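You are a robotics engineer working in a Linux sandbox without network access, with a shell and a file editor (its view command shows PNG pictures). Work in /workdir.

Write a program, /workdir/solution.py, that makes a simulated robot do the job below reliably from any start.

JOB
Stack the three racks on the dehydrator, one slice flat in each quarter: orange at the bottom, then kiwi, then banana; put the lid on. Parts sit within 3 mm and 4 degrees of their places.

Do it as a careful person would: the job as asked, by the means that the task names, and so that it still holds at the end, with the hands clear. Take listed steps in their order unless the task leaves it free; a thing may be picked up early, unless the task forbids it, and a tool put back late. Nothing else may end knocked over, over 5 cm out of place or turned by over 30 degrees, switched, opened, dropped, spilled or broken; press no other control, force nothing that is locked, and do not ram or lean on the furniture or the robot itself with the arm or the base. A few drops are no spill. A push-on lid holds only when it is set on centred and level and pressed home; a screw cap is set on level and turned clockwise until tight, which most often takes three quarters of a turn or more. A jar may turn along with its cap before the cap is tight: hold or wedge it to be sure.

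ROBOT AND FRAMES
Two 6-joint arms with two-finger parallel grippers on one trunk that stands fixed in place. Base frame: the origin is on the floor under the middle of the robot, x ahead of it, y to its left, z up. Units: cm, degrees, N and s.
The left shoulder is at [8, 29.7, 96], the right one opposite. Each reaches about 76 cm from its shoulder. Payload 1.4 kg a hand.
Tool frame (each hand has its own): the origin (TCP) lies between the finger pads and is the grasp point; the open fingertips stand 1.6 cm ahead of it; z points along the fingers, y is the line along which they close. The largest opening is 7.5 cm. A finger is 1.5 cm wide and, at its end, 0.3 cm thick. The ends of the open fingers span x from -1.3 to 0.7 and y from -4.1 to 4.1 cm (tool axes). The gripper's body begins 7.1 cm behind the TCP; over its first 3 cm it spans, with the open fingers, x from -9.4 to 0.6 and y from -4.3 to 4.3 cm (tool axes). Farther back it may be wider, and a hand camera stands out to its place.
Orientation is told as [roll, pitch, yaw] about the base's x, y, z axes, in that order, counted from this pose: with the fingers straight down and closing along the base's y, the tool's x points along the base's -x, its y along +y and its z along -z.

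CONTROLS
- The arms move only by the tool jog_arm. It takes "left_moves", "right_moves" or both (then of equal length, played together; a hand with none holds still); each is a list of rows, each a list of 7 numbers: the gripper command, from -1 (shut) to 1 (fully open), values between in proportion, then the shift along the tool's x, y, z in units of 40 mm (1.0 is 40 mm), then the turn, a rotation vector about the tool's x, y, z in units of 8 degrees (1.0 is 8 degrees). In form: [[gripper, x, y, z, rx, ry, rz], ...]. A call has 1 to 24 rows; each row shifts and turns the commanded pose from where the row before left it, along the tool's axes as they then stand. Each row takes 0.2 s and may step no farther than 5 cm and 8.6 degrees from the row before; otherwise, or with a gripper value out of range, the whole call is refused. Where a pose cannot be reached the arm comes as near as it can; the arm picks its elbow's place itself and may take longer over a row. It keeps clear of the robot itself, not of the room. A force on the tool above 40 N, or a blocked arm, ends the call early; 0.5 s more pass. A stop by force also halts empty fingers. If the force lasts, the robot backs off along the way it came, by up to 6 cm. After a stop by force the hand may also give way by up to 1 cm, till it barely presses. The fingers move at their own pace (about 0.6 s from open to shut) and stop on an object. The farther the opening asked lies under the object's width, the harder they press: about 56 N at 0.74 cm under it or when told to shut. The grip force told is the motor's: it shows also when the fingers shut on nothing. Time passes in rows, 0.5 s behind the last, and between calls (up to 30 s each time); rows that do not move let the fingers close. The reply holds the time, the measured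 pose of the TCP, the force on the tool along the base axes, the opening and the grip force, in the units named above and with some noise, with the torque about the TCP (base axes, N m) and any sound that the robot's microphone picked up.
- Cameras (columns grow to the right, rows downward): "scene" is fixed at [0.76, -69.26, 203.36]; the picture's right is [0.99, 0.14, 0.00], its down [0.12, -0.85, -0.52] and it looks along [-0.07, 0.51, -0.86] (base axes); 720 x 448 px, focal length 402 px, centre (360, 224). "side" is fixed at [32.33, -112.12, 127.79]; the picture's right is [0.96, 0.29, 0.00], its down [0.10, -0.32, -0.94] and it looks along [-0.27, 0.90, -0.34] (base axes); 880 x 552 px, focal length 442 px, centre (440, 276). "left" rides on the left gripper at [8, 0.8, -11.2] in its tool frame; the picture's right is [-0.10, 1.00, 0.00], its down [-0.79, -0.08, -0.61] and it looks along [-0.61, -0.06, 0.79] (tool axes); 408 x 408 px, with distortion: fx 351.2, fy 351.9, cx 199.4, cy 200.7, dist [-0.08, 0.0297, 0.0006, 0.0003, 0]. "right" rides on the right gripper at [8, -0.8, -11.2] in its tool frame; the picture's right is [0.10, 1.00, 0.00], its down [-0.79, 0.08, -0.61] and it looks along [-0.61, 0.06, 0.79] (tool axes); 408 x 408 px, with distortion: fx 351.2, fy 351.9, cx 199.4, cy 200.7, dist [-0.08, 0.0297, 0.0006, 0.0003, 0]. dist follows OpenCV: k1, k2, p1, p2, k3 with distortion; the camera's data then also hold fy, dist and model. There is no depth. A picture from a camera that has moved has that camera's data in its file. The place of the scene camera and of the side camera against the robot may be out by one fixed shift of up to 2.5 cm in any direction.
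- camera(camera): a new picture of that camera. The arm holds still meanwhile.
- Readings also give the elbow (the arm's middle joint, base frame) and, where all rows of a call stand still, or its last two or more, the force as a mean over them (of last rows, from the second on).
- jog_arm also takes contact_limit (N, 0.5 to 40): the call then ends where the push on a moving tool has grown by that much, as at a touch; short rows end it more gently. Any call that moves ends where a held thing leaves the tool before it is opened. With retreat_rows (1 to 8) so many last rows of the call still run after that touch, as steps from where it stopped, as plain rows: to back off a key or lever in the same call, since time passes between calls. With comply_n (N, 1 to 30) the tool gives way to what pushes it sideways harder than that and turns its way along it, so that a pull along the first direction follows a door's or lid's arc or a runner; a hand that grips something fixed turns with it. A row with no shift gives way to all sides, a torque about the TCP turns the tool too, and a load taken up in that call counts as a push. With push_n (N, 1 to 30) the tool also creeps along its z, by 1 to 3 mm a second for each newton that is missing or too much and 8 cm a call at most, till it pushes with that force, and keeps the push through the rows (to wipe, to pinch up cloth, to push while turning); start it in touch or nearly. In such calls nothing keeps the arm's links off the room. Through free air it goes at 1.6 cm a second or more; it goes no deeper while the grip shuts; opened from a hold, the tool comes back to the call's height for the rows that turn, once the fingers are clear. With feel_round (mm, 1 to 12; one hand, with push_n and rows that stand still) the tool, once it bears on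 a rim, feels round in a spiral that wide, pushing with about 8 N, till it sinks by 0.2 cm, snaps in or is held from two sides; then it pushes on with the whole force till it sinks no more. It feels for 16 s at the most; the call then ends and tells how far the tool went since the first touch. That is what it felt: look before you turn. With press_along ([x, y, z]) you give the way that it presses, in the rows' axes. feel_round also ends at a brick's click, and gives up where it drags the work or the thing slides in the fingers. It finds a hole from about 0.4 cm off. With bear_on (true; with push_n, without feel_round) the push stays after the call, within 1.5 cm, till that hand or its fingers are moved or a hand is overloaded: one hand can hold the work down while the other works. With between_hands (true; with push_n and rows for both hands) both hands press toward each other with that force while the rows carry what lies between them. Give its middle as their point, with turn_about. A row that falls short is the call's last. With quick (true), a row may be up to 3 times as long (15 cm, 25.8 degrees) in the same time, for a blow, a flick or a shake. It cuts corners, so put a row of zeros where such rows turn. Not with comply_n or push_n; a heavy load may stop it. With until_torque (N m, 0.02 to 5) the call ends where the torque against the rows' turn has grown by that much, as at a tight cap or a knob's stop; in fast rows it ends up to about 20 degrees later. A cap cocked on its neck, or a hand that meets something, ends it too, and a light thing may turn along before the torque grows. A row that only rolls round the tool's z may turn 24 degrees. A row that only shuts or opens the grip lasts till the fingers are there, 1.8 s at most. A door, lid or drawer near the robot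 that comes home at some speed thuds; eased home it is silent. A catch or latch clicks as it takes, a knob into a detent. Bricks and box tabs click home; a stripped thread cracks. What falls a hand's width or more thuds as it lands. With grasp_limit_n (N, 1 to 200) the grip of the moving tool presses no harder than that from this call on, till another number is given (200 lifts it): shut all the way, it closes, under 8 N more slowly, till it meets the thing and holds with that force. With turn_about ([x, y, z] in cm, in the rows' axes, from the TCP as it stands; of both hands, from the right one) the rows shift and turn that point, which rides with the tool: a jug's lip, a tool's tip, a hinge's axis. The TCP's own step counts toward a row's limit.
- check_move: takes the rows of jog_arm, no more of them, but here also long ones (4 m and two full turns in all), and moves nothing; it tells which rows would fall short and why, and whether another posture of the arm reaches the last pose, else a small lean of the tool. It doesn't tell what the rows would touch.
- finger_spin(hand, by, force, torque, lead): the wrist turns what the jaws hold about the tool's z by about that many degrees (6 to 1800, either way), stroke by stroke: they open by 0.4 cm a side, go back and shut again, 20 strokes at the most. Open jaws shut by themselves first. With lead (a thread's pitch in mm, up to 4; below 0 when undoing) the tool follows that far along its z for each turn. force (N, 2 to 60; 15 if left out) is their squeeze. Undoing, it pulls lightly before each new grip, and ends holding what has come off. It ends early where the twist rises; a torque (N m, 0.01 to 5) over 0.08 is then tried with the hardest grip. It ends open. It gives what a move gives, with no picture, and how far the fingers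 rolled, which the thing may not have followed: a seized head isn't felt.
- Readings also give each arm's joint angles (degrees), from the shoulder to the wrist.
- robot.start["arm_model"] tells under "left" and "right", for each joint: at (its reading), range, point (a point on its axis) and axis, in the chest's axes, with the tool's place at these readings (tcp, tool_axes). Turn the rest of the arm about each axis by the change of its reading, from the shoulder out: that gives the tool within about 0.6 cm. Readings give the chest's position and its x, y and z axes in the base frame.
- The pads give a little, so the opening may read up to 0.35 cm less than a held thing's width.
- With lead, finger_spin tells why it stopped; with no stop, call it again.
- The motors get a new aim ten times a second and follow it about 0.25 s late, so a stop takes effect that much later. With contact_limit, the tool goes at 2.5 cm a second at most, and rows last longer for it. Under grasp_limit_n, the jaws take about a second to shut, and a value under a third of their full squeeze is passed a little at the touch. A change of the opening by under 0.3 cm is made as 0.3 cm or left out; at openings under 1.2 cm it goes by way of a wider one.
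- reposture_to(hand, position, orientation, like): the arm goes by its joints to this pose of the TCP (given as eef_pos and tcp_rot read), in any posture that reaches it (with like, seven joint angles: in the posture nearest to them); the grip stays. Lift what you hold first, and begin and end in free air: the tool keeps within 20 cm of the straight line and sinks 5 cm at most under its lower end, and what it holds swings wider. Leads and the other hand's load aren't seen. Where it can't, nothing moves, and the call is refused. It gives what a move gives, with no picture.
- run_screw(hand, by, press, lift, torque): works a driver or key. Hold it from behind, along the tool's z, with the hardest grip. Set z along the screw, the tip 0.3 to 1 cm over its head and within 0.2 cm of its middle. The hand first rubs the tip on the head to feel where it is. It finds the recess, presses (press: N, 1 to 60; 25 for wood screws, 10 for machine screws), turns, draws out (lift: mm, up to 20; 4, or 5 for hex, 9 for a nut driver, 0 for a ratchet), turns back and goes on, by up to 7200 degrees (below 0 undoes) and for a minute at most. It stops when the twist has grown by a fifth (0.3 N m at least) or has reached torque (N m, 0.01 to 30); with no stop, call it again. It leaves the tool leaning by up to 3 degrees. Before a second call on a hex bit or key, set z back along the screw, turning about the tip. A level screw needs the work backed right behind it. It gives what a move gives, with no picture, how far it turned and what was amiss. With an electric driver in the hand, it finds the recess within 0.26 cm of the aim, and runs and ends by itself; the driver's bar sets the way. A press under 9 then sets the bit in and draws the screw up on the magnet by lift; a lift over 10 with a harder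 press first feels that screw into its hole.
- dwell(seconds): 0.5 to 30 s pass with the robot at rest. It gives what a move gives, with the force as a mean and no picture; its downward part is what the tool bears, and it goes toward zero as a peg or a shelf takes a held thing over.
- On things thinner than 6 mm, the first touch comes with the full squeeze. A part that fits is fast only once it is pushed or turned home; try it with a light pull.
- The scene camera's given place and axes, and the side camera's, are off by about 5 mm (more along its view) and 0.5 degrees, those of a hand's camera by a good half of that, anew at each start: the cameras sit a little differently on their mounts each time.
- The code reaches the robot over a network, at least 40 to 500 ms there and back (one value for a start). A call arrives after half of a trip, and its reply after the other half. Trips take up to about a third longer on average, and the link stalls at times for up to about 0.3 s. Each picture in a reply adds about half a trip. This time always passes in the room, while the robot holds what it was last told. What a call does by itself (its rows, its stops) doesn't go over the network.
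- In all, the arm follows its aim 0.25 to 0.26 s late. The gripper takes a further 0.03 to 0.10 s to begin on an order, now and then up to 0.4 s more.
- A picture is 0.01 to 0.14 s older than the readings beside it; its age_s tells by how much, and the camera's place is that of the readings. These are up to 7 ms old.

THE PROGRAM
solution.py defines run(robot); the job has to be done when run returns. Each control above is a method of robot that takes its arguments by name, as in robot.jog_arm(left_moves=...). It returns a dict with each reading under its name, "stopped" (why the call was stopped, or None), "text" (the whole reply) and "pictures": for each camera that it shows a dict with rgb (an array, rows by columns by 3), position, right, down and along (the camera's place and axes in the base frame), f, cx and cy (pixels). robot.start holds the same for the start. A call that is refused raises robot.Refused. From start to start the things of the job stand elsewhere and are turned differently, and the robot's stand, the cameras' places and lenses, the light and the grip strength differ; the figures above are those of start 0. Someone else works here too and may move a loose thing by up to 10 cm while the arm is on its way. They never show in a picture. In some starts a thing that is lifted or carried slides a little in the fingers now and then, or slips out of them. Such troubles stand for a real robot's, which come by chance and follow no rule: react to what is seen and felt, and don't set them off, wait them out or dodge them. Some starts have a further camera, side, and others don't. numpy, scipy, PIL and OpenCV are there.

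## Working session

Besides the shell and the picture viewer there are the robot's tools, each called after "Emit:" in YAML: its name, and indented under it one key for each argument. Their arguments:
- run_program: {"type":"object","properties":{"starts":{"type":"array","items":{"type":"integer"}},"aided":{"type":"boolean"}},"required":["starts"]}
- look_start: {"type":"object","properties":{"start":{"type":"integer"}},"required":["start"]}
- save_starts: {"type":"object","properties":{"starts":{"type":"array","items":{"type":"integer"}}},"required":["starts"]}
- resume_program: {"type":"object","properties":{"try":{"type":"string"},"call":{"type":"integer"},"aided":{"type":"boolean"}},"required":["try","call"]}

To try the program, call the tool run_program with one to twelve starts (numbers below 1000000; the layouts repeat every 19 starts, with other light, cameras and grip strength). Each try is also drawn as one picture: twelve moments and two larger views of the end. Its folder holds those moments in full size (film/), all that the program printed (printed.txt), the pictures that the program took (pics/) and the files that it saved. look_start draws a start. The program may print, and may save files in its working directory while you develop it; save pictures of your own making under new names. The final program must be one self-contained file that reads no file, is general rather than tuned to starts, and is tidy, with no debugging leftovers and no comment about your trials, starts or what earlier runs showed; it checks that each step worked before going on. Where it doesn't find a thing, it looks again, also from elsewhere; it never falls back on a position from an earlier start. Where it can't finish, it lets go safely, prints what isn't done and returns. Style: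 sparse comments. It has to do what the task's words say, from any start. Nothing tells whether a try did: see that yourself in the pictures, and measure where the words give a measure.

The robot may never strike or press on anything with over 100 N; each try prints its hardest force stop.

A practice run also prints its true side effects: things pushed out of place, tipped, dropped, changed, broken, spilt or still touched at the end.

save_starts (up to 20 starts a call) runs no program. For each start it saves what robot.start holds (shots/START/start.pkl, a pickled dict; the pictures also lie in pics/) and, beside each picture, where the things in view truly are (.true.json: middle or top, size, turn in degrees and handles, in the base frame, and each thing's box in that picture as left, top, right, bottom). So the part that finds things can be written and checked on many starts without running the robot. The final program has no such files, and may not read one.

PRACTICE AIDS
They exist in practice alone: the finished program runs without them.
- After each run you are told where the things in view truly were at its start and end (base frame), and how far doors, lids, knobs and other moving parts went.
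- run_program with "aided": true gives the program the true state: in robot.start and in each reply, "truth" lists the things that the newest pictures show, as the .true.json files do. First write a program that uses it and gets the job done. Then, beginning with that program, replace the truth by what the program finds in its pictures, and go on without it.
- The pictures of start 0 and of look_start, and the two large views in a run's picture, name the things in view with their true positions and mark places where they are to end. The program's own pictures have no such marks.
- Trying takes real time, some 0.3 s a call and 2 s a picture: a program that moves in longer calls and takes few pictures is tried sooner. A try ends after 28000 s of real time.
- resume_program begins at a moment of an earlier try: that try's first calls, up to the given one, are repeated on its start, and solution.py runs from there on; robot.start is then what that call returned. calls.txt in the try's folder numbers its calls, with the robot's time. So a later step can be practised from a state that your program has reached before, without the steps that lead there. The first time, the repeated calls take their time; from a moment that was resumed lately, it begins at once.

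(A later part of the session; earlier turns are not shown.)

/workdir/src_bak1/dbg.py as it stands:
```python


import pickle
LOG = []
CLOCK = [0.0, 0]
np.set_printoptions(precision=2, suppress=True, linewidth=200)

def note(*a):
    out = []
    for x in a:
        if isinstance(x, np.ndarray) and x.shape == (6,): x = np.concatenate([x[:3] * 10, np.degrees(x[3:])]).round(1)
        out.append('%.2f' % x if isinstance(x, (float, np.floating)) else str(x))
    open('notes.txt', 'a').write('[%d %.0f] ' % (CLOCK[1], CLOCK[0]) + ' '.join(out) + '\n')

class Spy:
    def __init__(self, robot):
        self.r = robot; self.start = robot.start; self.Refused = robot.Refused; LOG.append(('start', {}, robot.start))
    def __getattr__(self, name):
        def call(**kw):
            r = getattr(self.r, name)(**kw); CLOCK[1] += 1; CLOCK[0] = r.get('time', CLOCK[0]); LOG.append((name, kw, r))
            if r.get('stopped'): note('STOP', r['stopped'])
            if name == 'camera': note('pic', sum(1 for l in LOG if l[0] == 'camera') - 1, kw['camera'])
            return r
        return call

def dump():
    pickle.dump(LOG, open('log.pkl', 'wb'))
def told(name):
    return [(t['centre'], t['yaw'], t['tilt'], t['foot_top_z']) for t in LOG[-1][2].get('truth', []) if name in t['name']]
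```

```bash
cd /workdir && cat src/table.py src/plan.py
```

```text
# ---------------------------------------------------------------- knowing where things are

class Table:
    """What the robot knows about the table, and the looking that keeps it up to date."""

    USUAL_HEIGHTS = (74, 78, 70, 82, 66)
    NEAR, FAR = np.array([29, 25, 0]), np.array([47, 23, 17])

    def __init__(self, robot):
        self.left, self.right = self.arms = [Arm(robot, hand) for hand in ("left", "right")]
        self.calibration = Calibration(self.arms, float(self.USUAL_HEIGHTS[0]))
        self.stack, self.loose, self.tray = [], [], None
        self.shots = {arm: [(robot.start["pictures"][arm.hand], arm.read, arm.gap)] for arm in self.arms}
        self.given_mounts = {arm: arm.mount for arm in self.arms}
        for arm in self.arms:
            self.find_mount(arm)

    @property
    def height(self):
        return self.calibration.table

    @property
    def top(self):
        return self.stack[-1]

    def all(self, kind):
        return [place for place in self.loose if place.kind is kind]

    def slices(self):
        return [place for place in self.loose if isinstance(place.kind, Fruit)]

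    def room(self, *without):
        places = self.stack + self.loose + [self.tray]
        return Room([place for place in places if place and place not in without], self.height)

    def over_stack(self, point, half=HALF):
        return np.abs(apply(inv(self.top.frame), point)[:2]).max() < half

    def find_mount(self, arm):
        mount, share = find_mount([shot[0] for shot in self.shots[arm]], self.given_mounts[arm], Arm.OPEN)
        note("mount", arm.hand, share, mount[:3, 3] - self.given_mounts[arm][:3, 3])
        if share > 0.4:
            arm.mount = mount

    # -- moving about

    def station(self, arm, swivel, out, up, lean):
        return pose(turn(swivel), arm.kin.foot * [1, 1, 0]) @ tool_pose((out, 0, self.height + up), 0, lean)

    def park(self, arm):
        goal = self.station(arm, 50 if arm is self.left else -50, 27, 25, 0)
        if distance(arm.tool, goal)[0] > 4:
            self.travel(arm, self.room().route(arm, goal))

    def travel(self, arm, path):
        arm.lag = np.zeros(6)
        if arm.move(*path, step=3.3, rest=1):
            raise Trouble(f"the {arm.hand} arm was stopped on its way")

    def go(self, arm, goal):
        path = self.room().route(arm, goal)
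        self.park(self.right if arm is self.left else self.left)
        self.travel(arm, path)

    def face(self, arm, point, away, **how):
        """Brings a hand's camera to look at a point."""
        room, arm.opening = self.room(), Arm.OPEN
        for tool in itertools.islice(room.viewpoints(arm, point, away, **how), 6):
            try:
                path = room.route(arm, tool)
            except Trouble:
                continue
            self.park(self.right if arm is self.left else self.left)
            return self.travel(arm, path)
        raise Trouble(f"the {arm.hand} camera finds no view")

    def nearer_arm(self, point):
        return min(self.arms, key=lambda arm: apart(arm.kin.foot, point))

    # -- measuring the square parts

    def sight(self, place, view, within=3.0):
        """Measures a part near where it is thought to be."""
        def guesses():
            yield place.seen
            for _, frame in spot(place.kind, view, place.centre, within)[:4]:
                yield frame

        view = copy.copy(view)
        for other in self.slices():
            if apart(other.centre, place.centre) < 13 and other.centre[2] > place.centre[2]:
                view.hide_slice(other.kind, other.seen)
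        others = [other for other in self.all(place.kind) + self.stack if other is not place and other.kind is place.kind]
        for guess in guesses():
            fit = place.kind.measure(view, guess)
            if (fit and abs(fit.frame[2, 3] - place.centre[2]) < 2.5
                    and all(np.linalg.norm((other.centre - fit.frame[:3, 3]) / [5, 5, 1.6]) > 1 for other in others)):
                return fit.turned_toward(place.yaw, 90)
        return None

    def learn(self, place, fit):
        place.sighting = fit.view.arm, fit.view.read, fit.local
        self.calibration.add(place, fit)
        for other in self.slices():
            other.frame[:3, 3] = *other.seen[:2, 3], self.height + other.height

    def update(self, place, fit):
        """Takes in a sighting of a part that may lie on something else."""
        if tilt(fit.frame) < 3 and abs(fit.frame[2, 3] - self.height - place.height) < 0.8:
            return self.learn(place, fit)
        self.calibration.release(place)
        place.sighting, place.frame = (fit.view.arm, fit.view.read, fit.local), fit.frame
        note("askew", place.kind.name, fit.frame[:3, 3], tilt(fit.frame))

    def inspect(self, place, arm, ways=((24, 0, 0), (30, 25, 10), (20, -25, 15)), within=11.0):
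        """Looks at a part, from elsewhere if need be. Gives the fit, or None if the part is not there."""
        for away, turned, slant in ways:
            self.face(arm, place.centre, away, row=10, turned=turned, slant=slant)
            view = arm.look()
            if place is self.top:
                self.notice_slices(view, place.centre, HALF)
            fit = self.sight(place, view, within)
            if fit:
                return fit
        return None

    # -- the first survey

    def sweep(self, arm, swivels, ring):
        arm.opening = Arm.OPEN
        for swivel in swivels:
            self.go(arm, self.station(arm, swivel, *ring))
            self.shots[arm].append(arm.shoot())
            yield arm.view(*self.shots[arm][-1])

    def spread(self, view, height):
        """The middle of the patch of table that a picture shows."""
        return np.array([*(view.frame[:3, 3] + 30 * view.frame[:3, 2])[:2], self.height + height])

    def find_base(self):
        views = itertools.chain((arm.view(*self.shots[arm][0]) for arm in self.arms),
                                self.sweep(self.left, (-25, 0, 25, 50, -50), (33, 25, 8)),
                                self.sweep(self.right, (25, 0, -25), (33, 25, 8)))
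        for view in views:
            for height in self.USUAL_HEIGHTS:
                centre = self.spread(view, Base.origin + height - self.height)
                for _, guess in spot(Base, view, centre, 28, least=0.45)[:2]:
                    fit = Base.measure(view, guess)
                    if fit and tilt(fit.frame) < 12:
                        self.calibration.table = fit.frame[2, 3] - Base.origin
                        self.stack = [Place(Base, fit.frame)]
                        return self.learn(self.stack[0], fit)
        raise Trouble("the dehydrator was not found")

    def calibrate(self, arm):
        base, good = self.stack[0], 0
        for away, turned, slant in ((27, 0, 0), (22, 35, 10), (30, -35, 20), (20, 0, 25), (32, 15, 0), (25, -15, 30)):
            self.face(arm, base.centre, away, row=10, turned=turned, slant=slant)
            self.shots[arm].append(arm.shoot())
            fit = self.sight(base, arm.view(*self.shots[arm][-1]), 11)
            note("base", arm.hand, *((fit.share, fit.count, twist_between(base.frame, fit.frame)) if fit else ()))
            if fit:
                good += 1
                arm.cast = arm.cast * Base.cast(fit) ** (1 / good)
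                self.learn(base, fit)
            if good == 4:
                break
        if not good:
            raise Trouble(f"the {arm.hand} camera cannot measure the dehydrator")
        self.find_mount(arm)
        self.calibration.solve()

    def is_free(self, point):
        """Whether a square part could stand there, within reach and clear of the known ones."""
        squares = [place for place in self.stack + self.loose if not isinstance(place.kind, Fruit)]
        return (apart(self.nearer_arm(point).kin.foot, point) < 88
                and all(apart(place.centre, point) > 16 for place in squares))

    def gather(self, kind, views):
        """Finds parts of a kind in wide views. Gives the points that these leave in doubt, the likeliest first."""
        doubtful = []
        for view in views:
            for score, guess in spot(kind, view, self.spread(view, kind.origin + 0.1), 30, least=0.33)[:4]:
                if not self.is_free(guess[:3, 3]):
                    continue
                fit = kind.measure(view, guess)
                if not fit or tilt(fit.frame) > 6 or abs(fit.frame[2, 3] - guess[2, 3]) > 2.5:
                    doubtful.append((score, guess[:3, 3]))
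                elif self.is_free(fit.frame[:3, 3]):
                    note("found", kind.name, score, fit.share, fit.count, fit.frame[:3, 3], tilt(fit.frame))
                    self.loose.append(Place(kind, fit.frame))
                    self.learn(self.loose[-1], fit)
        return [point for _, point in sorted(doubtful, key=lambda entry: -entry[0])]

    def collect(self, kind, count, views):
        """Gathers parts from wide views, and looks straight at doubtful points while some are missing."""
        tried = []
        for point in self.gather(kind, views):
            if len(self.all(kind)) < count and len(tried) < 5 and self.is_free(point) and all(apart(point, t) > 6 for t in tried):
                tried.append(point)
                arm = self.nearer_arm(point)
                share = np.clip((apart(arm.kin.foot, point) - 38) / 25, 0, 1.25)
                note("doubt", kind.name, point)
                self.gather(kind, self.sweep(arm, [heading(point - arm.kin.foot)], self.NEAR + share * (self.FAR - self.NEAR)))

    def scan(self, arm, shift=0):
        swivels = (np.arange(-25, 80, 25) if arm is self.left else np.arange(25, -30, -25)) + shift
        return [*self.sweep(arm, swivels, self.FAR), *self.sweep(arm, swivels[::-1], self.NEAR)]

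    def search(self, kind, count):
        """Sweeps the table again, from other places than before, until enough parts of a kind are known."""
        for arm, shift in ((self.left, 12), (self.right, -12), (self.left, -30), (self.right, 20)):
            if len(self.all(kind)) >= count:
                return
            views = self.scan(arm, shift)
            if isinstance(kind, Fruit):
                for view in views:
                    self.notice_slices(view, self.spread(view, 0), 26, forget=False)
            else:
                self.collect(kind, count, views)

    def survey(self):
        self.find_base()
        self.calibrate(self.left)
        self.collect(Rack, 3, self.scan(self.left))
        self.calibrate(self.right)
        self.collect(Lid, 1, self.scan(self.right) + [self.left.view(*shot) for shot in self.shots[self.left]])
        views = [arm.view(*shot) for arm in self.arms for shot in self.shots[arm]]
        self.find_tray(views)
        for view in views:
            self.notice_slices(view, self.spread(view, 0), 26, forget=False)

    # -- the tray and the slices

    def find_tray(self, views):
        middle = np.array([*self.stack[0].centre[:2], self.height + 0.9])
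        blue = known = 0
        for view in views:
            above = Overhead(view, middle, 60)
            blue, known = blue + Tray.colour(above.rgb) * above.known, known + above.known
        labels, count = ndimage.label(ndimage.binary_opening(blue > 0.4 * np.maximum(known, 1), iterations=2))
        if count:
            cells = np.argwhere(labels == 1 + np.bincount(labels.ravel())[1:].argmax())
            centre, size, angle = cv2.minAreaRect((cells * CELL).astype(np.float32))
            frame = pose(turn(angle), [*(above.corner[:2] + centre), self.height])
            self.tray = Place(Tray(*np.array(size) / 2), frame) if len(cells) * CELL ** 2 > 100 else None
            note("tray", frame[:3, 3], angle, size)

    def slices_in(self, fruit, view, centre, half):
        """Measures the slices of a fruit on the table, the tray and the top rack. Gives their fits and heights."""
        eye, room = view.frame[:3, 3], Room(self.stack, self.height)
        in_rack = self.top.kind is Rack and self.over_stack(centre, HALF + half)
        for floor in (Tray.floor, self.top.height) if in_rack else (Tray.floor,):
            for _, guess in spot_slices(fruit, view, np.array([*centre[:2], self.height + floor + fruit.origin]), half):
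                point = guess[:3, 3]
                if room.hides(eye, point) or np.linalg.norm(point - eye) > 48 or self.over_stack(point) != (floor > Tray.floor):
                    continue
                around = view.colours(apply(guess, circle(fruit.radius + 1.0, -fruit.origin)))
                bare = floor == Tray.floor and Tray.colour(around / 255).sum() < 0.25 * len(around)
                guess = shifted(guess, -UP * floor * bare)
                fit = fruit.measure(view, guess)
                if fit and abs(fit.frame[2, 3] - guess[2, 3]) < 2:
                    yield fit, guess[2, 3] - self.height

    def notice_slices(self, view, centre, half, forget=True):
        """Updates the loose slices from a picture."""
        eye, room = view.frame[:3, 3], Room(self.stack, self.height)
        for fruit in FRUITS:
            missed = [place for place in self.all(fruit) if forget and abs(place.centre - centre)[:2].max() < half - 1
                      and view.shows(apply(place.frame, circle(fruit.radius + 0.5, 0))) and not room.hides(eye, place.centre)]
            for fit, height in self.slices_in(fruit, view, centre, half):
                twins = [place for place in self.all(fruit) if np.linalg.norm(place.centre - fit.frame[:3, 3]) < 1.4 * fruit.radius]
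                place = twins[0] if twins else Place(fruit, fit.frame)
                if not twins:
                    self.loose.append(place)
                if forget or not place.sighting or np.linalg.norm(fit.local[:3, 3]) < np.linalg.norm(place.sighting[2][:3, 3]):
                    place.sighting, place.height = (view.arm, view.read, fit.local), height
                    place.put(pose(None, [*fit.frame[:2, 3], self.height + height]))
                missed = [other for other in missed if other is not place]
            for place in missed:
                note("forget", fruit.name, place.centre)
            self.loose = [place for place in self.loose if place not in missed]


# ---------------------------------------------------------------- choosing how to hold a part

LEANS = np.arange(0, 58, 4)
YAWS = np.arange(0, 360, 10)
RELEASE = 0.6
NO_LOAD = np.zeros((0, 3))

Move = collections.namedtuple("Move", "merit arm part target yaw lean")


def grasp_on(kind, frame, yaw, lean):
    return frame @ grasp_pose(kind.hold * UP, yaw, lean)


def merit(room, arm, tool, gap, rise):
    """How well a hand can work at a pose and rise from it; minus infinity where it cannot."""
    aside = abs(wrap(heading(tool[:3, 1]) - 90 - heading(tool[:3, 3] - arm.kin.foot)))
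    if aside > 75 or arm.kin.margin(tool) < -3:
        return -math.inf
    margin = min(arm.margin(tool), arm.margin(shifted(tool, rise * UP)))
    clear = room.clearance(arm, tool, gap, NO_LOAD) if margin > 0.3 else 0
    return 0.25 * min(margin, 4) + 3 * min(clear, 1.0) - aside / 100 if clear > 0.2 else -math.inf


def best(moves):
    return max((move for move in moves if move), key=lambda move: move.merit, default=None)


class Target:
    """Where a part is to go, told from the thing that will bear it."""

    def __init__(self, kind, support, local, exact=True):
        self.kind, self.support, self.local, self.exact = kind, support, local, exact
        self.hover = Rack.top + 1.2 if isinstance(kind, Fruit) else 2.4
        self.opening = kind.width + (RELEASE if isinstance(kind, Fruit) else kind.spare)

    @property
    def frame(self):
        return self.support.frame @ self.local

    @property
    def centre(self):
        return self.frame[:3, 3]

    def place(self):
        return Place(self.kind, self.frame, self.support.height + self.local[2, 3])


class Planner:
    """Rates the ways to take parts to targets while nothing moves."""

    def __init__(self, table):
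        self.table = table
        self.merits = functools.lru_cache(maxsize=None)(self.merits)

    def merits(self, arm, where, without):
        kind, room = where.kind, self.table.room(without)
        gap, rise = (where.opening, where.hover) if isinstance(where, Target) else (kind.width + kind.spare, 1.5)
        return np.array([[merit(room, arm, grasp_on(kind, where.frame, yaw, lean), gap, rise) for yaw in YAWS] for lean in LEANS])

    def is_free(self, target, part):
        points = apply(target.frame, shell(part.kind) + UP * (0.3 if isinstance(part.kind, Fruit) else 1.0))
        return self.table.room(part).distances(points).min() > 0.2

    def move(self, part, target):
        """The best grasp, by either hand, that serves both to pick a part up and to put it down."""
        round_part, moves = isinstance(part.kind, Fruit), []
        fold = 1 if round_part else len(YAWS) // 4
        cost = abs(LEANS - 12) / 30 + target.exact * np.where(LEANS > 42, math.inf, np.maximum(LEANS - 28, 0) / 10)
        for arm in self.table.arms if self.is_free(target, part) else ():
            picks = self.merits(arm, part, part if round_part else None)
            if np.isfinite(picks).any():
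                puts = self.merits(arm, target, part if apart(part.centre, target.centre) < 25 - 15 * round_part else None)
                puts = np.tile(puts.reshape(len(LEANS), -1, fold).max(axis=1), len(YAWS) // fold)
                total = picks + puts - cost[:, None]
                row, column = np.unravel_index(total.argmax(), total.shape)
                moves.append(Move(total[row, column], arm, part, target, YAWS[column], LEANS[row]))
        return best(move for move in moves if np.isfinite(move.merit))

    def relay(self, part, stops, targets):
        """The first leg of the best way to any of the targets by way of a stop."""
        moves = []
        for stop in stops:
            first = self.move(part, stop)
            rested = stop.place()
            second = first and best(self.move(rested, target) for target in targets)
            if second:
                moves.append(first._replace(merit=min(first.merit + 2, second.merit)))
        return best(moves)

    def pull(self, part):
        """The best way to hook a rack by its near wall and draw it closer: arm, hooked pose and shift."""
        arm, found = self.table.nearer_arm(part.centre), []
        room, others = self.table.room(), self.table.room(part)
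        toward = heading(arm.kin.foot - part.centre)
        wanted = np.clip(apart(arm.kin.foot, part.centre) - 56, 6, 18)
        for aside in range(-40, 41, 10):
            way = turn(toward + aside)[:, 0]
            lengths = np.arange(1, wanted + 1)
            free = [others.distances(apply(shifted(part.frame, length * way + 1.5 * UP), shell(part.kind))).min() > 0.4 for length in lengths]
            length = np.cumprod(free).sum()
            wall = 8.6 / np.abs(way @ part.frame[:3, :2]).max()
            for lean, inside, depth in itertools.product((28, 36, 44, 50, 55), (2, 2.6, 3.2, 3.8), (1.2, 2.0)):
                point = part.centre + (wall - inside) * way + (Rack.top - depth) * UP
                tool = grasp_pose(point, heading(point - arm.kin.foot), lean)
                worth = min(merit(room, arm, tool, 1.3, depth + 1), merit(others, arm, shifted(tool, length * way), 1.3, 0))
                if length >= 3 and np.isfinite(worth):
                    gain = length * math.cos(math.radians(aside))
                    slack = inside - (depth - 0.3) * math.tan(math.radians(lean))
                    found.append((worth + gain / 2 + depth - lean / 30 - slack, arm, tool, (length + slack) * way))
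        return max(found, key=lambda entry: entry[0], default=None)
```

```bash
cd /workdir && cat src/job.py src/dbg.py
```

```text
# ---------------------------------------------------------------- handling the parts

class Job(Table):
    SEATS = {Base: 0.87, Rack: 3.3}

    def __init__(self, robot):
        super().__init__(robot)
        self.bays, self.hints = [], []

    # -- picking up

    def glimpse(self, part, view):
        """Whether a picture shows a part; what it shows is taken in."""
        before = part.sighting
        if isinstance(part.kind, Fruit):
            self.notice_slices(view, part.centre, 12)
        else:
            fit = self.sight(part, view, 11)
            if fit:
                self.update(part, fit)
        return part.sighting is not before

    def revisit(self, part, arm):
        """Looks for a part from farther off, and forgets it if it is not there."""
        for away, turned in ((22, 0), (28, 25), (20, -25)):
            self.face(arm, part.centre, away, row=10, turned=turned)
            if self.glimpse(part, arm.look()):
                return True
            if part not in self.loose:
                break
        self.forget(part)
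        self.hints.append(part.centre)
        return False

    def forget(self, part):
        self.calibration.release(part)
        self.loose = [place for place in self.loose if place is not part]

    def approach(self, arm, part, hover, opening):
        """Goes to a pose near a part and makes sure that the part is still where it was."""
        planned, arm.opening = part.frame.copy(), opening
        self.go(arm, hover)
        if not self.glimpse(part, arm.look()):
            note("unseen", part.kind.name)
            if not self.revisit(part, arm):
                raise Trouble(f"the {part.kind.name} is gone from its place")
            arm.opening = opening
            self.go(arm, hover)
        far, angle = distance(planned, part.frame)
        if far > 1.0 or angle > 6:
            raise Trouble(f"the {part.kind.name} lies elsewhere")

    def take(self, arm, part, yaw, lean):
        kind = part.kind
        self.approach(arm, part, backed(grasp_on(kind, part.frame, yaw, lean), 6), kind.width + kind.spare)
        frame = pose(part.frame[:3, :3], [*part.seen[:2, 3], (part.seen[2, 3] + part.centre[2]) / 2])
        goal = grasp_on(kind, frame, yaw, lean)
        note("seen", kind.name, twist_between(part.frame, part.seen), check(part.seen, kind))
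        self.reach(arm, backed(goal, 1.8), 0.2)
        self.reach(arm, goal, 0.12, step=0.6)
        note("at grasp", twist_between(arm.tool, goal), "lag", arm.lag, "F", arm.reply[f"{arm.hand}_ft_force"])
        gap = arm.grip(0, kind.squeeze)
        note("grip", gap, arm.reply[f"{arm.hand}_grasp_force"])
        if not -0.6 < gap - kind.width < 0.4:
            arm.grip(kind.width + kind.spare)
            arm.move(backed(goal, 4))
            raise Trouble(f"the fingers missed the {kind.name}")
        if not isinstance(kind, Fruit) and part.height == kind.origin and tilt(part.frame) < 3:
            self.bays.append(Place(kind, part.frame))
        self.forget(part)
        held = inv(arm.tool) @ frame
        held[:3, 3] -= apply(held, kind.hold * UP)[1] * np.eye(3)[1]
        arm.held = part, held
        if arm.move(shifted(goal, 1.5 * UP), step=0.8):
            raise Trouble(f"the {kind.name} could not be lifted")

    def reach(self, arm, goal, within, step=1.5):
        if arm.move(goal, step=step, rest=1):
            raise Trouble(f"the {arm.hand} arm was stopped")
        arm.settle(goal, within)

    # -- putting down

    def holds(self, arm):
        return arm.gap > arm.held[0].kind.width - 0.7

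    def measure_load(self, arm, view):
        """Finds how the part now sits in the fingers."""
        part, held = arm.held
        if not self.holds(arm):
            raise Trouble(f"the {part.kind.name} slipped out")
        guess = arm.tool @ held
        if isinstance(part.kind, Fruit):
            fit = part.kind.measure(view, guess, tilt=4)
        else:
            fit = part.kind.measure(view, guess)
            fit = fit and fit.turned_toward(heading(guess[:3, 0]), part.kind.period)
        note("load", *((fit.share, fit.count, twist_between(guess, fit.frame)) if fit else ("none",)), check(fit.frame if fit else guess, part.kind))
        if fit and distance(guess, fit.frame)[0] < 2:
            seen = arm.mount @ fit.local
            if isinstance(part.kind, Fruit) and distance(guess, fit.frame)[1] < 4:
                seen[:3, :3] = held[:3, :3]
            arm.held = part, seen

    def put_yaw(self, arm, target):
        room, held = self.room(), inv(arm.held[1])
        yaws = range(0, 360, 5 if isinstance(target.kind, Fruit) else 90)
        worth, yaw = max((merit(room, arm, target.frame @ pose(turn(yaw)) @ held, target.opening, target.hover), yaw) for yaw in yaws)
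        if not np.isfinite(worth):
            raise Trouble(f"the {target.kind.name} cannot be put down as it is held")
        return pose(turn(yaw))

    def put(self, arm, target):
        part, spin = arm.held[0], self.put_yaw(arm, target)
        self.go(arm, shifted(target.frame @ spin @ inv(arm.held[1]), target.hover * UP))
        view = arm.look()
        self.measure_load(arm, view)
        frame = target.frame
        if isinstance(part.kind, Fruit):
            if target.support is self.top:
                view.hide_slice(part.kind, arm.tool @ arm.held[1])
                fit = self.sight(self.top, view, 11)
                note("rack", *((fit.share, fit.count, twist_between(self.top.frame, fit.frame)) if fit else ("none",)))
                if fit:
                    before = self.top.frame
                    self.learn(self.top, fit)
                    if distance(before, self.top.frame)[0] > 1:
                        raise Trouble("the dehydrator stands elsewhere")
                    frame = levelled(self.top.seen @ target.local)
            self.lay(arm, frame @ spin @ inv(arm.held[1]), target)
        else:
            self.seat(arm, frame @ spin @ inv(arm.held[1]), target)
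        return part

    def let_go(self, arm, target):
        part, held = arm.held
        part.height, part.sighting = target.place().height, None
        part.put(pose(None, (arm.tool @ held)[:3, 3]) if isinstance(part.kind, Fruit) else arm.tool @ held)
        self.loose.append(part)
        arm.held = None
        arm.grip(target.opening)
        arm.move(shifted(arm.tool, (target.hover + 0.5) * UP), step=1.5, rest=1)

    def lay(self, arm, goal, target):
        arm.settle(shifted(goal, target.hover * UP), 0.3)
        self.reach(arm, shifted(goal, 0.7 * UP), 0.15)
        self.reach(arm, shifted(goal, 0.12 * UP), 0.1, step=0.4)
        note("at put", twist_between(arm.tool, goal), "F", arm.reply[f"{arm.hand}_ft_force"], told_near(arm.tool @ arm.held[1], target.kind))
        self.let_go(arm, target)

    def seat(self, arm, goal, target):
        self.reach(arm, shifted(goal, 1.4 * UP), 0.12)
        for limit in (6, 12, 18):
            stopped = arm.move(shifted(goal, -0.4 * UP), step=0.25, rest=1, contact_limit=limit)
            note("lower", twist_between(goal, arm.tool), arm.tool[2, 3] - goal[2, 3], "F", arm.reply[f"{arm.hand}_ft_force"])
            if not stopped or arm.tool[2, 3] < goal[2, 3] + 0.15:
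                break
        if arm.tool[2, 3] > goal[2, 3] + 1.3 or not self.holds(arm):
            raise Trouble(f"the {target.kind.name} did not go down")
        self.let_go(arm, target)

    def carry(self, move):
        note("MOVE", move.part.kind.name, move.arm.hand, move.merit, "lean", move.lean, move.part.centre, "to", move.target.centre, move.target.exact)
        self.take(move.arm, move.part, move.yaw, move.lean)
        self.put(move.arm, move.target)

    def recover(self):
        """Frees the hands after a step that failed."""
        for arm in self.arms:
            if arm.held and self.holds(arm):
                part = arm.held[0]
                try:
                    arm.move(shifted(arm.tool, 2 * UP))
                    self.put(arm, Target(part.kind, part, np.eye(4), exact=False))
                except Trouble:
                    if self.holds(arm):
                        arm.move(pose(arm.tool[:3, :3], [*arm.tool[:2, 3], self.height + 1.5]), step=0.5, contact_limit=8)
            if arm.held:
                note("lost", arm.held[0].kind.name, arm.tool[:3, 3])
                self.hints.append((arm.tool @ arm.held[1])[:3, 3])
                arm.held = None
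                arm.grip(min(arm.gap + 1.5, Arm.OPEN))
            if self.room().clearance(arm, arm.tool) < 2:
                arm.move(shifted(arm.tool, 3 * UP))

    def persist(self, step, tries):
        """Repeats a step until it says that its work is done."""
        for _ in range(tries):
            try:
                if step():
                    return
            except Trouble as trouble:
                note("TROUBLE", trouble)
                self.recover()
        raise Trouble("too many tries failed")

    def account_for(self, kind, count):
        """Looks where parts were lost, and then everywhere, until enough of a kind are known."""
        while self.hints and len(self.all(kind)) < count:
            point = self.hints.pop()
            point = np.array([*point[:2], self.top.centre[2] if self.over_stack(point) else self.height + 1])
            for away, turned in ((26, 0), (32, 30), (26, -30)):
                if len(self.all(kind)) < count:
                    arm = self.nearer_arm(point)
                    self.face(arm, point, away, row=10, turned=turned)
                    view = arm.look()
                    if isinstance(kind, Fruit):
                        self.notice_slices(view, point, 18)
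                    else:
                        self.gather(kind, [view])
        self.search(kind, count)
        if not self.all(kind):
            raise Trouble(f"no {kind.name} was found")

    # -- the racks and the lid

    def draw_closer(self, part, arm, hook, shift):
        note("PULL", part.centre, shift, tilt(pose(hook[:3, :3] @ FINGERS_DOWN)))
        planned = part.frame.copy()
        self.approach(arm, part, shifted(backed(hook, 3), 2.5 * UP), 1.3)
        hook = shifted(hook, part.centre - planned[:3, 3])
        self.reach(arm, shifted(hook, 2.2 * UP), 0.3)
        self.reach(arm, hook, 0.3)
        arm.move(shifted(hook, shift), step=0.8, rest=1, contact_limit=20)
        note("pulled", arm.tool[:3, 3] - hook[:3, 3], arm.reply[f"{arm.hand}_ft_force"])
        self.calibration.release(part)
        part.sighting, part.frame = None, shifted(part.frame, (arm.tool[:3, 3] - hook[:3, 3]) * [0.9, 0.9, 0])
        way = shift / np.linalg.norm(shift)
        arm.move(shifted(arm.tool, -0.6 * way), shifted(arm.tool, 3.5 * UP - 0.6 * way), step=1.5)

    def sits(self, part, seat):
        """Whether a part has sunk into its seat all round."""
        rim = apply(inv(seat.local) @ inv(self.top.seen) @ part.seen, circle(HALF, 0, 4))
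        note("sits", rim.mean(axis=0), rim[:, 2], told_near(part.frame, part.kind), told_near(self.stack[0].frame, Base))
        return rim[:, 2].max() < 0.42 and np.linalg.norm(rim.mean(axis=0)) < 0.6

    def check_top(self):
        fit = self.inspect(self.top, self.left)
        if not fit:
            raise Trouble(f"the {self.top.kind.name} on top cannot be seen")
        self.learn(self.top, fit)

    def add(self, kind):
        """One step toward the next rack or the lid. True once it sits on the stack."""
        self.account_for(kind, 1)
        rise = self.SEATS[self.top.kind] + kind.origin - Rack.origin
        seat, planner = Target(kind, self.top, pose(None, rise * UP)), Planner(self)
        parts = sorted(self.all(kind), key=lambda part: apart(self.left.kin.foot, part.centre))
        for part in parts:
            if self.over_stack(part.centre, 14):
                if not self.revisit(part, self.left):
                    return False
                if self.sits(part, seat):
                    self.loose = [place for place in self.loose if not self.over_stack(place.centre)]
                    self.stack.append(part)
                    return True
                parts = [part]
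                break
        stops = [Target(kind, bay, pose(None, UP * (kind.origin - bay.height)), exact=False) for bay in self.bays]
        if self.tray and kind is Lid:
            stops.append(Target(kind, self.tray, pose(None, UP * (kind.origin + Tray.floor)), exact=False))
        if self.over_stack(parts[0].centre, 14):
            move = planner.relay(parts[0], stops, [seat]) or planner.move(parts[0], seat)
        else:
            move = best(planner.move(part, seat) for part in parts)
            if not move and kind is Lid:
                move = planner.relay(parts[0], stops, [seat])
        if move:
            self.carry(move)
            if move.target is not seat:
                self.check_top()
                self.revisit(move.part, self.nearer_arm(move.part.centre))
            return False
        pulls = [(planner.pull(part), part) for part in parts]
        pulls = [(*pull, part) for pull, part in pulls if pull]
        if not pulls:
            raise Trouble(f"the {kind.name} is out of reach")
        _, arm, hook, shift, part = max(pulls, key=lambda entry: entry[0])
        self.draw_closer(part, arm, hook, shift)
        self.revisit(part, arm)
        return False

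    # -- the slices

    def tray_stops(self, fruit, part, planner):
        """Free spots on the tray that lie well for both arms."""
        if not self.tray:
            return []
        spans = [np.arange(-half, half, 1.0) for half in self.tray.kind.half - fruit.radius - 1.6]
        spots = np.array([[x, y, Tray.floor + fruit.origin] for x in spans[0] for y in spans[1]])
        points = apply(self.tray.frame, spots)
        cost = sum(np.maximum(np.linalg.norm((points - arm.kin.foot)[:, :2], axis=1) - easy, 0) ** 2
                   for arm, easy in ((self.left, 45), (self.right, 56)))
        stops = []
        for index in np.argsort(cost):
            if (len(stops) < 4 and all(apart(points[index], stop.centre) > 3 for stop in stops)
                    and all(apart(points[index], other.centre) > fruit.radius + other.kind.radius + 1.5 for other in self.slices())):
                stops.append(Target(fruit, self.tray, pose(None, spots[index]), exact=False))
        return stops

    def fill(self, fruit):
        """One step toward a full top rack. True once each quarter has its slice."""
        quarters = [Target(fruit, self.top, pose(None, quarter + fruit.origin * UP)) for quarter in Rack.quarters]

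        def lying_in(quarter):
            return [part for part in self.all(fruit) if np.linalg.norm(part.centre - quarter.centre) < self.tolerance]

        if all(map(lying_in, quarters)):
            self.check_top()
            note("FINAL", *[(part.centre - quarter.centre) * 10 for quarter in quarters for part in self.all(fruit) if apart(part.centre, quarter.centre) < 2])
            if all(map(lying_in, quarters)):
                return True
        self.account_for(fruit, 4)
        planner = Planner(self)
        empty = [quarter for quarter in quarters if not lying_in(quarter)]
        laid = [part for quarter in quarters for part in lying_in(quarter)]
        parts = [part for part in self.all(fruit) if part not in laid]
        strays = [part for part in parts if self.over_stack(part.centre)]
        if strays:
            self.tolerance += 0.04
            move = best(planner.move(part, quarter) for part in strays for quarter in empty)
        else:
            moves = [[planner.move(part, quarter) for quarter in empty] for part in parts]
            scores = np.array([[move.merit if move else -5 for move in row] for row in moves]).reshape(len(parts), len(empty))
            move = best(moves[i][j] for i, j in zip(*optimize.linear_sum_assignment(-scores)))
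        if not move or move.merit < 3:
            relays = [planner.relay(part, self.tray_stops(fruit, part, planner), empty) for part in strays or parts]
            move = best([move, *(relay._replace(merit=relay.merit - 1) for relay in relays if relay)])
        move = move or best(planner.move(part, quarter) for part in laid for quarter in empty)
        if not move:
            raise Trouble(f"no {fruit.name} slice can be brought to its quarter")
        self.carry(move)
        view = move.arm.look()
        if not self.glimpse(move.part, view):
            note("unseen after put")
            self.revisit(move.part, move.arm)
        note("laid", (move.part.centre - move.target.centre) * 10, "true", true_offset(move.part.frame, fruit))
        return False

    def do(self):
        self.survey()
        for fruit in FRUITS:
            self.check_top()
            self.persist(lambda: self.add(Rack), 10)
            self.tolerance = 0.3
            self.persist(lambda: self.fill(fruit), 20)
        self.persist(lambda: self.add(Lid), 10)


import pickle, traceback
LOG, MEAS, THINGS = [], [], []
CLOCK = [0.0, 0, 0]
np.set_printoptions(precision=2, suppress=True, linewidth=200)

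def note(*a):
    out = []
    for x in a:
        if isinstance(x, np.ndarray) and x.shape == (6,): x = np.concatenate([x[:3] * 10, np.degrees(x[3:])]).round(1)
        out.append('%.2f' % x if isinstance(x, (float, np.floating)) else str(x))
    open('notes.txt', 'a').write('[%d %.0f p%d] ' % (CLOCK[1], CLOCK[0], CLOCK[2] - 1) + ' '.join(out) + '\n')

class Spy:
    def __init__(self, robot):
        self.r = robot; self.start = robot.start; self.Refused = robot.Refused; LOG.append(('start', {}, robot.start))
    def __getattr__(self, name):
        def call(**kw):
            r = getattr(self.r, name)(**kw); CLOCK[1] += 1; CLOCK[0] = r.get('time', CLOCK[0]); LOG.append((name, kw, r))
            if r.get('stopped') and 'as much as was asked' not in r['stopped']: note('STOP', r['stopped'])
            sound = [l for l in r.get('text', '').split('\n') if 'sound' in l or 'hear' in l or 'microphone' in l]
            if sound: note('SOUND', *sound)
            if name == 'camera': CLOCK[2] += 1
            return r
        return call

def dump():
    pickle.dump(LOG, open('log.pkl', 'wb')); pickle.dump(MEAS, open('meas.pkl', 'wb'))

def truth_near(frame, kind):
    name = 'base' if kind is Base else 'lid' if kind is Lid else kind.name
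    ts = [t for t in LOG[-1][2].get('truth', []) if name in t['name']]
    return min(ts, key=lambda t: np.linalg.norm(np.array(t['centre']) - frame[:3, 3]), default=None)

def told_near(frame, kind):
    t = truth_near(frame, kind)
    return t and (t['centre'], t['yaw'], t['tilt'], t['foot_top_z'])

def check(frame, kind):
    t = truth_near(frame, kind)
    return t and 'err%s t%d' % (((frame[:3, 3] - [*t['centre'][:2], (t['foot_top_z'][0] + t['foot_top_z'][1] - t['size'][2]) / 2 + kind.origin]) * 10).round(), t['tilt'])

def true_offset(frame, kind):
    t, r = truth_near(frame, kind), truth_near(frame, Rack)
    return t and r and ((turn(-r['yaw']) @ (np.array(t['centre']) - r['centre']))[:2], t['tilt'], round(t['foot_top_z'][0] - r['foot_top_z'][0], 1))

def spy_measure(owner, kind_of):
    inner = owner.__dict__['measure']; inner = getattr(inner, '__func__', inner)
    def measure(self, view, guess, *a, **k):
        fit = inner(self, view, guess, *a, **k)
        MEAS.append(dict(kind=self.name, pic=CLOCK[2] - 1, frame=view.frame, guess=guess, free=np.packbits(view.free), cast=getattr(view, 'arm').cast, kw=k, sig=float(view.gray[:9, :9].sum()),
                         fit=fit and (fit.frame, fit.share, fit.count, getattr(fit, 'lead', None))))
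        return fit
    owner.measure = measure if owner is Fruit else classmethod(measure)
for _k in (Rack, Lid, Fruit): spy_measure(_k, None)

import io
NAMES = dict(Base=Base, Rack=Rack, Lid=Lid, Tray=Tray, Place=Place, Arm=Arm, Calibration=Calibration, Kinematics=Kinematics, Job=Job, ORANGE=ORANGE, KIWI=KIWI, BANANA=BANANA)
class Saver(pickle.Pickler):
    def persistent_id(self, o):
        if isinstance(o, Spy): return 'robot'
        return next((k for k, v in NAMES.items() if v is o), None)
class Loader(pickle.Unpickler):
    def persistent_load(self, k): return NAMES[k]
def checkpoint(job):
    shots, job.shots = job.shots, {a: [] for a in job.arms}
    Saver(open('ck%d.pkl' % CLOCK[1], 'wb')).dump(job); job.shots = shots; note('ck')
_persist = Job.persist
def persist(self, step, *a, **k):
    def both(): checkpoint(self); return step()
    return _persist(self, both, *a, **k)
Job.persist = persist
RESUME, EXP = None, None

def run(robot):
    robot = NAMES['robot'] = Spy(robot)
    try:
        job = Loader(open(RESUME, 'rb')).load() if RESUME else Job(robot)
        try:
            if EXP: EXP(job)
            elif RESUME:
                CLOCK[1] = int(RESUME.split('ck')[-1][:-4]); job.tolerance = 0.3
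                for level, fruit in enumerate(FRUITS, 1):
                    if len(job.stack) == level: job.persist(lambda: job.add(Rack), 10)
                    if len(job.stack) == level + 1: job.persist(lambda: job.fill(fruit), 20)
                job.persist(lambda: job.add(Lid), 10)
            else: job.do()
            note('DONE')
        except Trouble as t:
            note('GAVE UP', t); print('gave up', t)
        for arm in job.arms: job.park(arm)
    except Exception:
        note(traceback.format_exc()); print(traceback.format_exc()[-300:])
    finally:
        dump()
```

```bash
cd /workdir && cat tools.py off.py c4.py; ls runs; ls runs/009_start2 | head -50
```

```text
import pickle, json, numpy as np, cv2, glob, os
def load(s): return pickle.load(open(f'/workdir/shots/{s}/start.pkl','rb'))
def truth(s):
    out=[]
    for f in glob.glob(f'/workdir/shots/{s}/pics/*.true.json'):
        for t in json.load(open(f))['things']:
            if not any(t['name']==o['name'] and t.get('centre')==o.get('centre') for o in out): out.append(t)
    return out
def save(name,rgb): cv2.imwrite(f'/workdir/v/{name}.png',np.ascontiguousarray(rgb[...,::-1]))
def grid(ims,n):
    h=max(i.shape[0] for i in ims); w=max(i.shape[1] for i in ims)
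    rows=(len(ims)+n-1)//n
    g=np.zeros((rows*h,n*w,3),np.uint8)
    for k,i in enumerate(ims):
        if i.ndim==2: i=np.dstack([i]*3)
        g[k//n*h:k//n*h+i.shape[0],k%n*w:k%n*w+i.shape[1]]=i
    return g
import sys; sys.path.insert(0,'/workdir/src')
np.set_printoptions(precision=2,suppress=True,linewidth=180)
def pics(run,cam=None):
    L=pickle.load(open(glob.glob(f'/workdir/runs/{run:03d}_*')[0]+'/log.pkl','rb'))
    return [l for l in L if l['what']=='pic' and (cam is None or l['cam']==cam)]
def KD(p):
    return np.array([[p['f'],0,p['cx']],[0,p.get('fy',p['f']),p['cy']],[0,0,1.]]), np.array(p.get('dist',np.zeros(5)),float)
def campose(p):
    from kin import pose, Rotation
    return pose(Rotation.from_matrix(np.array([p['right'],p['down'],p['along']]).T).as_matrix(),p['position'])
def rectify(p,T,half,res,z=0):
    K,D=KD(p); g=np.arange(-half,half,res)+res/2
    X,Y=np.meshgrid(g,g); P=np.stack([X,Y,np.full_like(X,z)],-1).reshape(-1,3)@T[:3,:3].T+T[:3,3]
    uv=cv2.projectPoints(P,np.zeros(3),np.zeros(3),K,D)[0].reshape(len(g),len(g),2).astype(np.float32)
    return cv2.remap(p['rgb'],uv[...,0],uv[...,1],cv2.INTER_CUBIC)
def lib(*names):
    g={}
    exec(compile(''.join(open(f'/workdir/src/{n}.py').read() for n in names),'lib','exec'),g)
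    return g
def draw(view,local,pts,col=(255,0,0),im=None,z=2):
    if im is None: im=cv2.resize(np.clip(view.rgb,0,255).astype(np.uint8),None,fx=z,fy=z,interpolation=cv2.INTER_CUBIC)
    P=np.asarray(pts)[:,:3]@local[:3,:3].T+local[:3,3]
    for u in view.pixels(P): cv2.circle(im,tuple(np.round(((u+.5)*z-.5)*8).astype(int).tolist()),6,col,-1,cv2.LINE_AA,3)
    return im
def rundir(run): return glob.glob(f'/workdir/runs/{run:03d}_*' if isinstance(run,int) else '/workdir/runs/%03d_start%d'%run)[0]
def log(run): return pickle.load(open(rundir(run)+'/log.pkl','rb'))
def shots(run): return [r['pictures'][k['camera']] for n,k,r in log(run) if n=='camera']
def sheet(run,idx,n=4,h=320,z=1,gamma=1):
    S=shots(run); ims=[]
    for i in idx:
        im=cv2.resize((255*(S[i]['rgb'][:h]/255.)**gamma).astype(np.uint8),None,fx=z,fy=z,interpolation=cv2.INTER_CUBIC); cv2.putText(im,str(i),(5,20),0,.6,(255,0,0),2); ims.append(im)
    save('g',grid(ims,n))
from tools import *
def note(*a): pass
G=lib('kin','see','models','parts','find','arm','room','table','plan','job'); G['note']=note; globals().update(G)
KINDS={k.name:k for k in (Rack,Lid,*FRUITS)}
class Run:
    def __init__(s,run):
        s.log=log(run); s.meas=pickle.load(open(rundir(run)+'/meas.pkl','rb'))
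        s.calls=[i for i,l in enumerate(s.log) if l[0]=='camera']
    def pic(s,i): n,k,r=s.log[s.calls[i]]; return r['pictures'][k['camera']]
    def truth(s,i):
        r=s.log[s.calls[i]][2]
        return r.get('truth') or s.log[s.calls[i]-1][2].get('truth',[])
    def last(s,i): return [l for l in s.log[:s.calls[i]] if l[0]!='camera'][-1][2]
    def view(s,m):
        v=View(s.pic(m['pic']),m['frame'],m['cast']); v.free=np.unpackbits(m['free'])[:408*408].reshape(408,408); v.arm=v.read=None; return v
    def of(s,pic,kind): return [m for m in s.meas if m['pic']==pic and m['kind']==kind and abs(m['sig']-(s.pic(pic)['rgb'][:9,:9]/m['cast']).mean(2).sum())<.5]
def tframe(t,kind): return pose(turn(t['yaw']),[*t['centre'][:2],(sum(t['foot_top_z'])-t['size'][2])/2+kind.origin])
def true_in_room(R,pic,name):
    """true frames of slices in the room frame of this picture, by way of the rack fit"""
    m=[m for m in R.of(pic,'rack') if m['fit']]
    if not m: return None,[]
    m=m[-1]; F=m['fit'][0]; T=R.truth(pic); racks=[t for t in T if 'rack' in t['name'] and t['centre'][2]>80]
    if not racks: return None,[]
    r=tframe(max(racks,key=lambda t:t['centre'][2]),Rack); d=heading(F[:3,0])-heading(r[:3,0]); r=r@pose(turn(d-wrap(d,90)))
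    return R.view(m),[F@inv(r)@tframe(t,KINDS[name]) for t in T if name in t['name'] and t['centre'][2]>r[2,3]]
from off import *
def face_points(v,f,k):
    t=copy.copy(v); t.rgb=np.maximum(v.rgb@k.tint,0)[...,None].repeat(3,2); t.free=np.zeros_like(v.free); t.free[2:-2,2:-2]=1
    hide_hand(t,MOUNT,GAP)
    l=inv(v.frame)@f; p=np.array([0,0,k.face,k.face]); 
    e=inv(l)[:3,3]; a0=heading(e); l=l@pose(turn(a0))
    for reach,lim in ((14,.5),(6,.25),(3,.15)):
        c=circle(1,0,60); pts=c*[p[2],p[3],0]+[p[0],p[1],0]
        n,found,con,vis=trace(t,l,marks(pts,-c),reach,lim); keep=con>.05
        if keep.sum()<25: return None
        p=optimize.least_squares(lambda q:np.sum(n*(t.pixels(apply(l,c*[q[2],q[3],0]+[q[0],q[1],0]))-found),1)[keep],p,loss='cauchy',f_scale=.6).x
    return p,np.degrees(np.arctan2(e[2],np.hypot(*e[:2]))),np.linalg.norm(e),keep.sum()
if __name__=='__main__':
  R=Run(int(sys.argv[1]) if sys.argv[1].isdigit() else eval(sys.argv[1]))
  for pic in sorted({m['pic'] for m in R.meas if m['kind']=='rack' and m['fit'] and m['pic']>27}):
    r=R.last(pic); hand=R.log[R.calls[pic]][1]['camera']; GAP=r[hand+'_finger_gap']; MOUNT=inv(reading(r,hand))@camera_frame(R.pic(pic))
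    for name in sys.argv[2:]:
        v,fs=true_in_room(R,pic,name); k=KINDS[name]
        for f in fs:
            held=f[2,3]-[m for m in R.of(pic,'rack') if m['fit']][-1]['fit'][0][2,3]>3
            o=face_points(v,f,k)
            if o and (held or o[3]>40): print(pic,name,'HELD %.2f'%GAP if held else 'rest     ',o[0],'el %.0f d %.0f n %d'%o[1:])
002_start14
003_start1
004_start1
005_start14
006_start1
007_start12
007_start2
008_start11
008_start2
009_start2
calls.txt
ck107.pkl
ck125.pkl
ck141.pkl
ck161.pkl
ck178.pkl
ck195.pkl
ck212.pkl
ck231.pkl
ck250.pkl
ck269.pkl
ck284.pkl
ck303.pkl
ck307.pkl
ck324.pkl
ck326.pkl
ck342.pkl
ck352.pkl
ck361.pkl
ck381.pkl
ck401.pkl
ck410.pkl
ck429.pkl
ck439.pkl
ck460.pkl
ck482.pkl
ck491.pkl
ck512.pkl
ck521.pkl
ck530.pkl
ck539.pkl
ck549.pkl
ck56.pkl
ck567.pkl
ck576.pkl
ck596.pkl
ck69.pkl
ck71.pkl
ck88.pkl
film
film.png
log.pkl
meas.pkl
notes.txt
pics
printed.txt
solution.py
```

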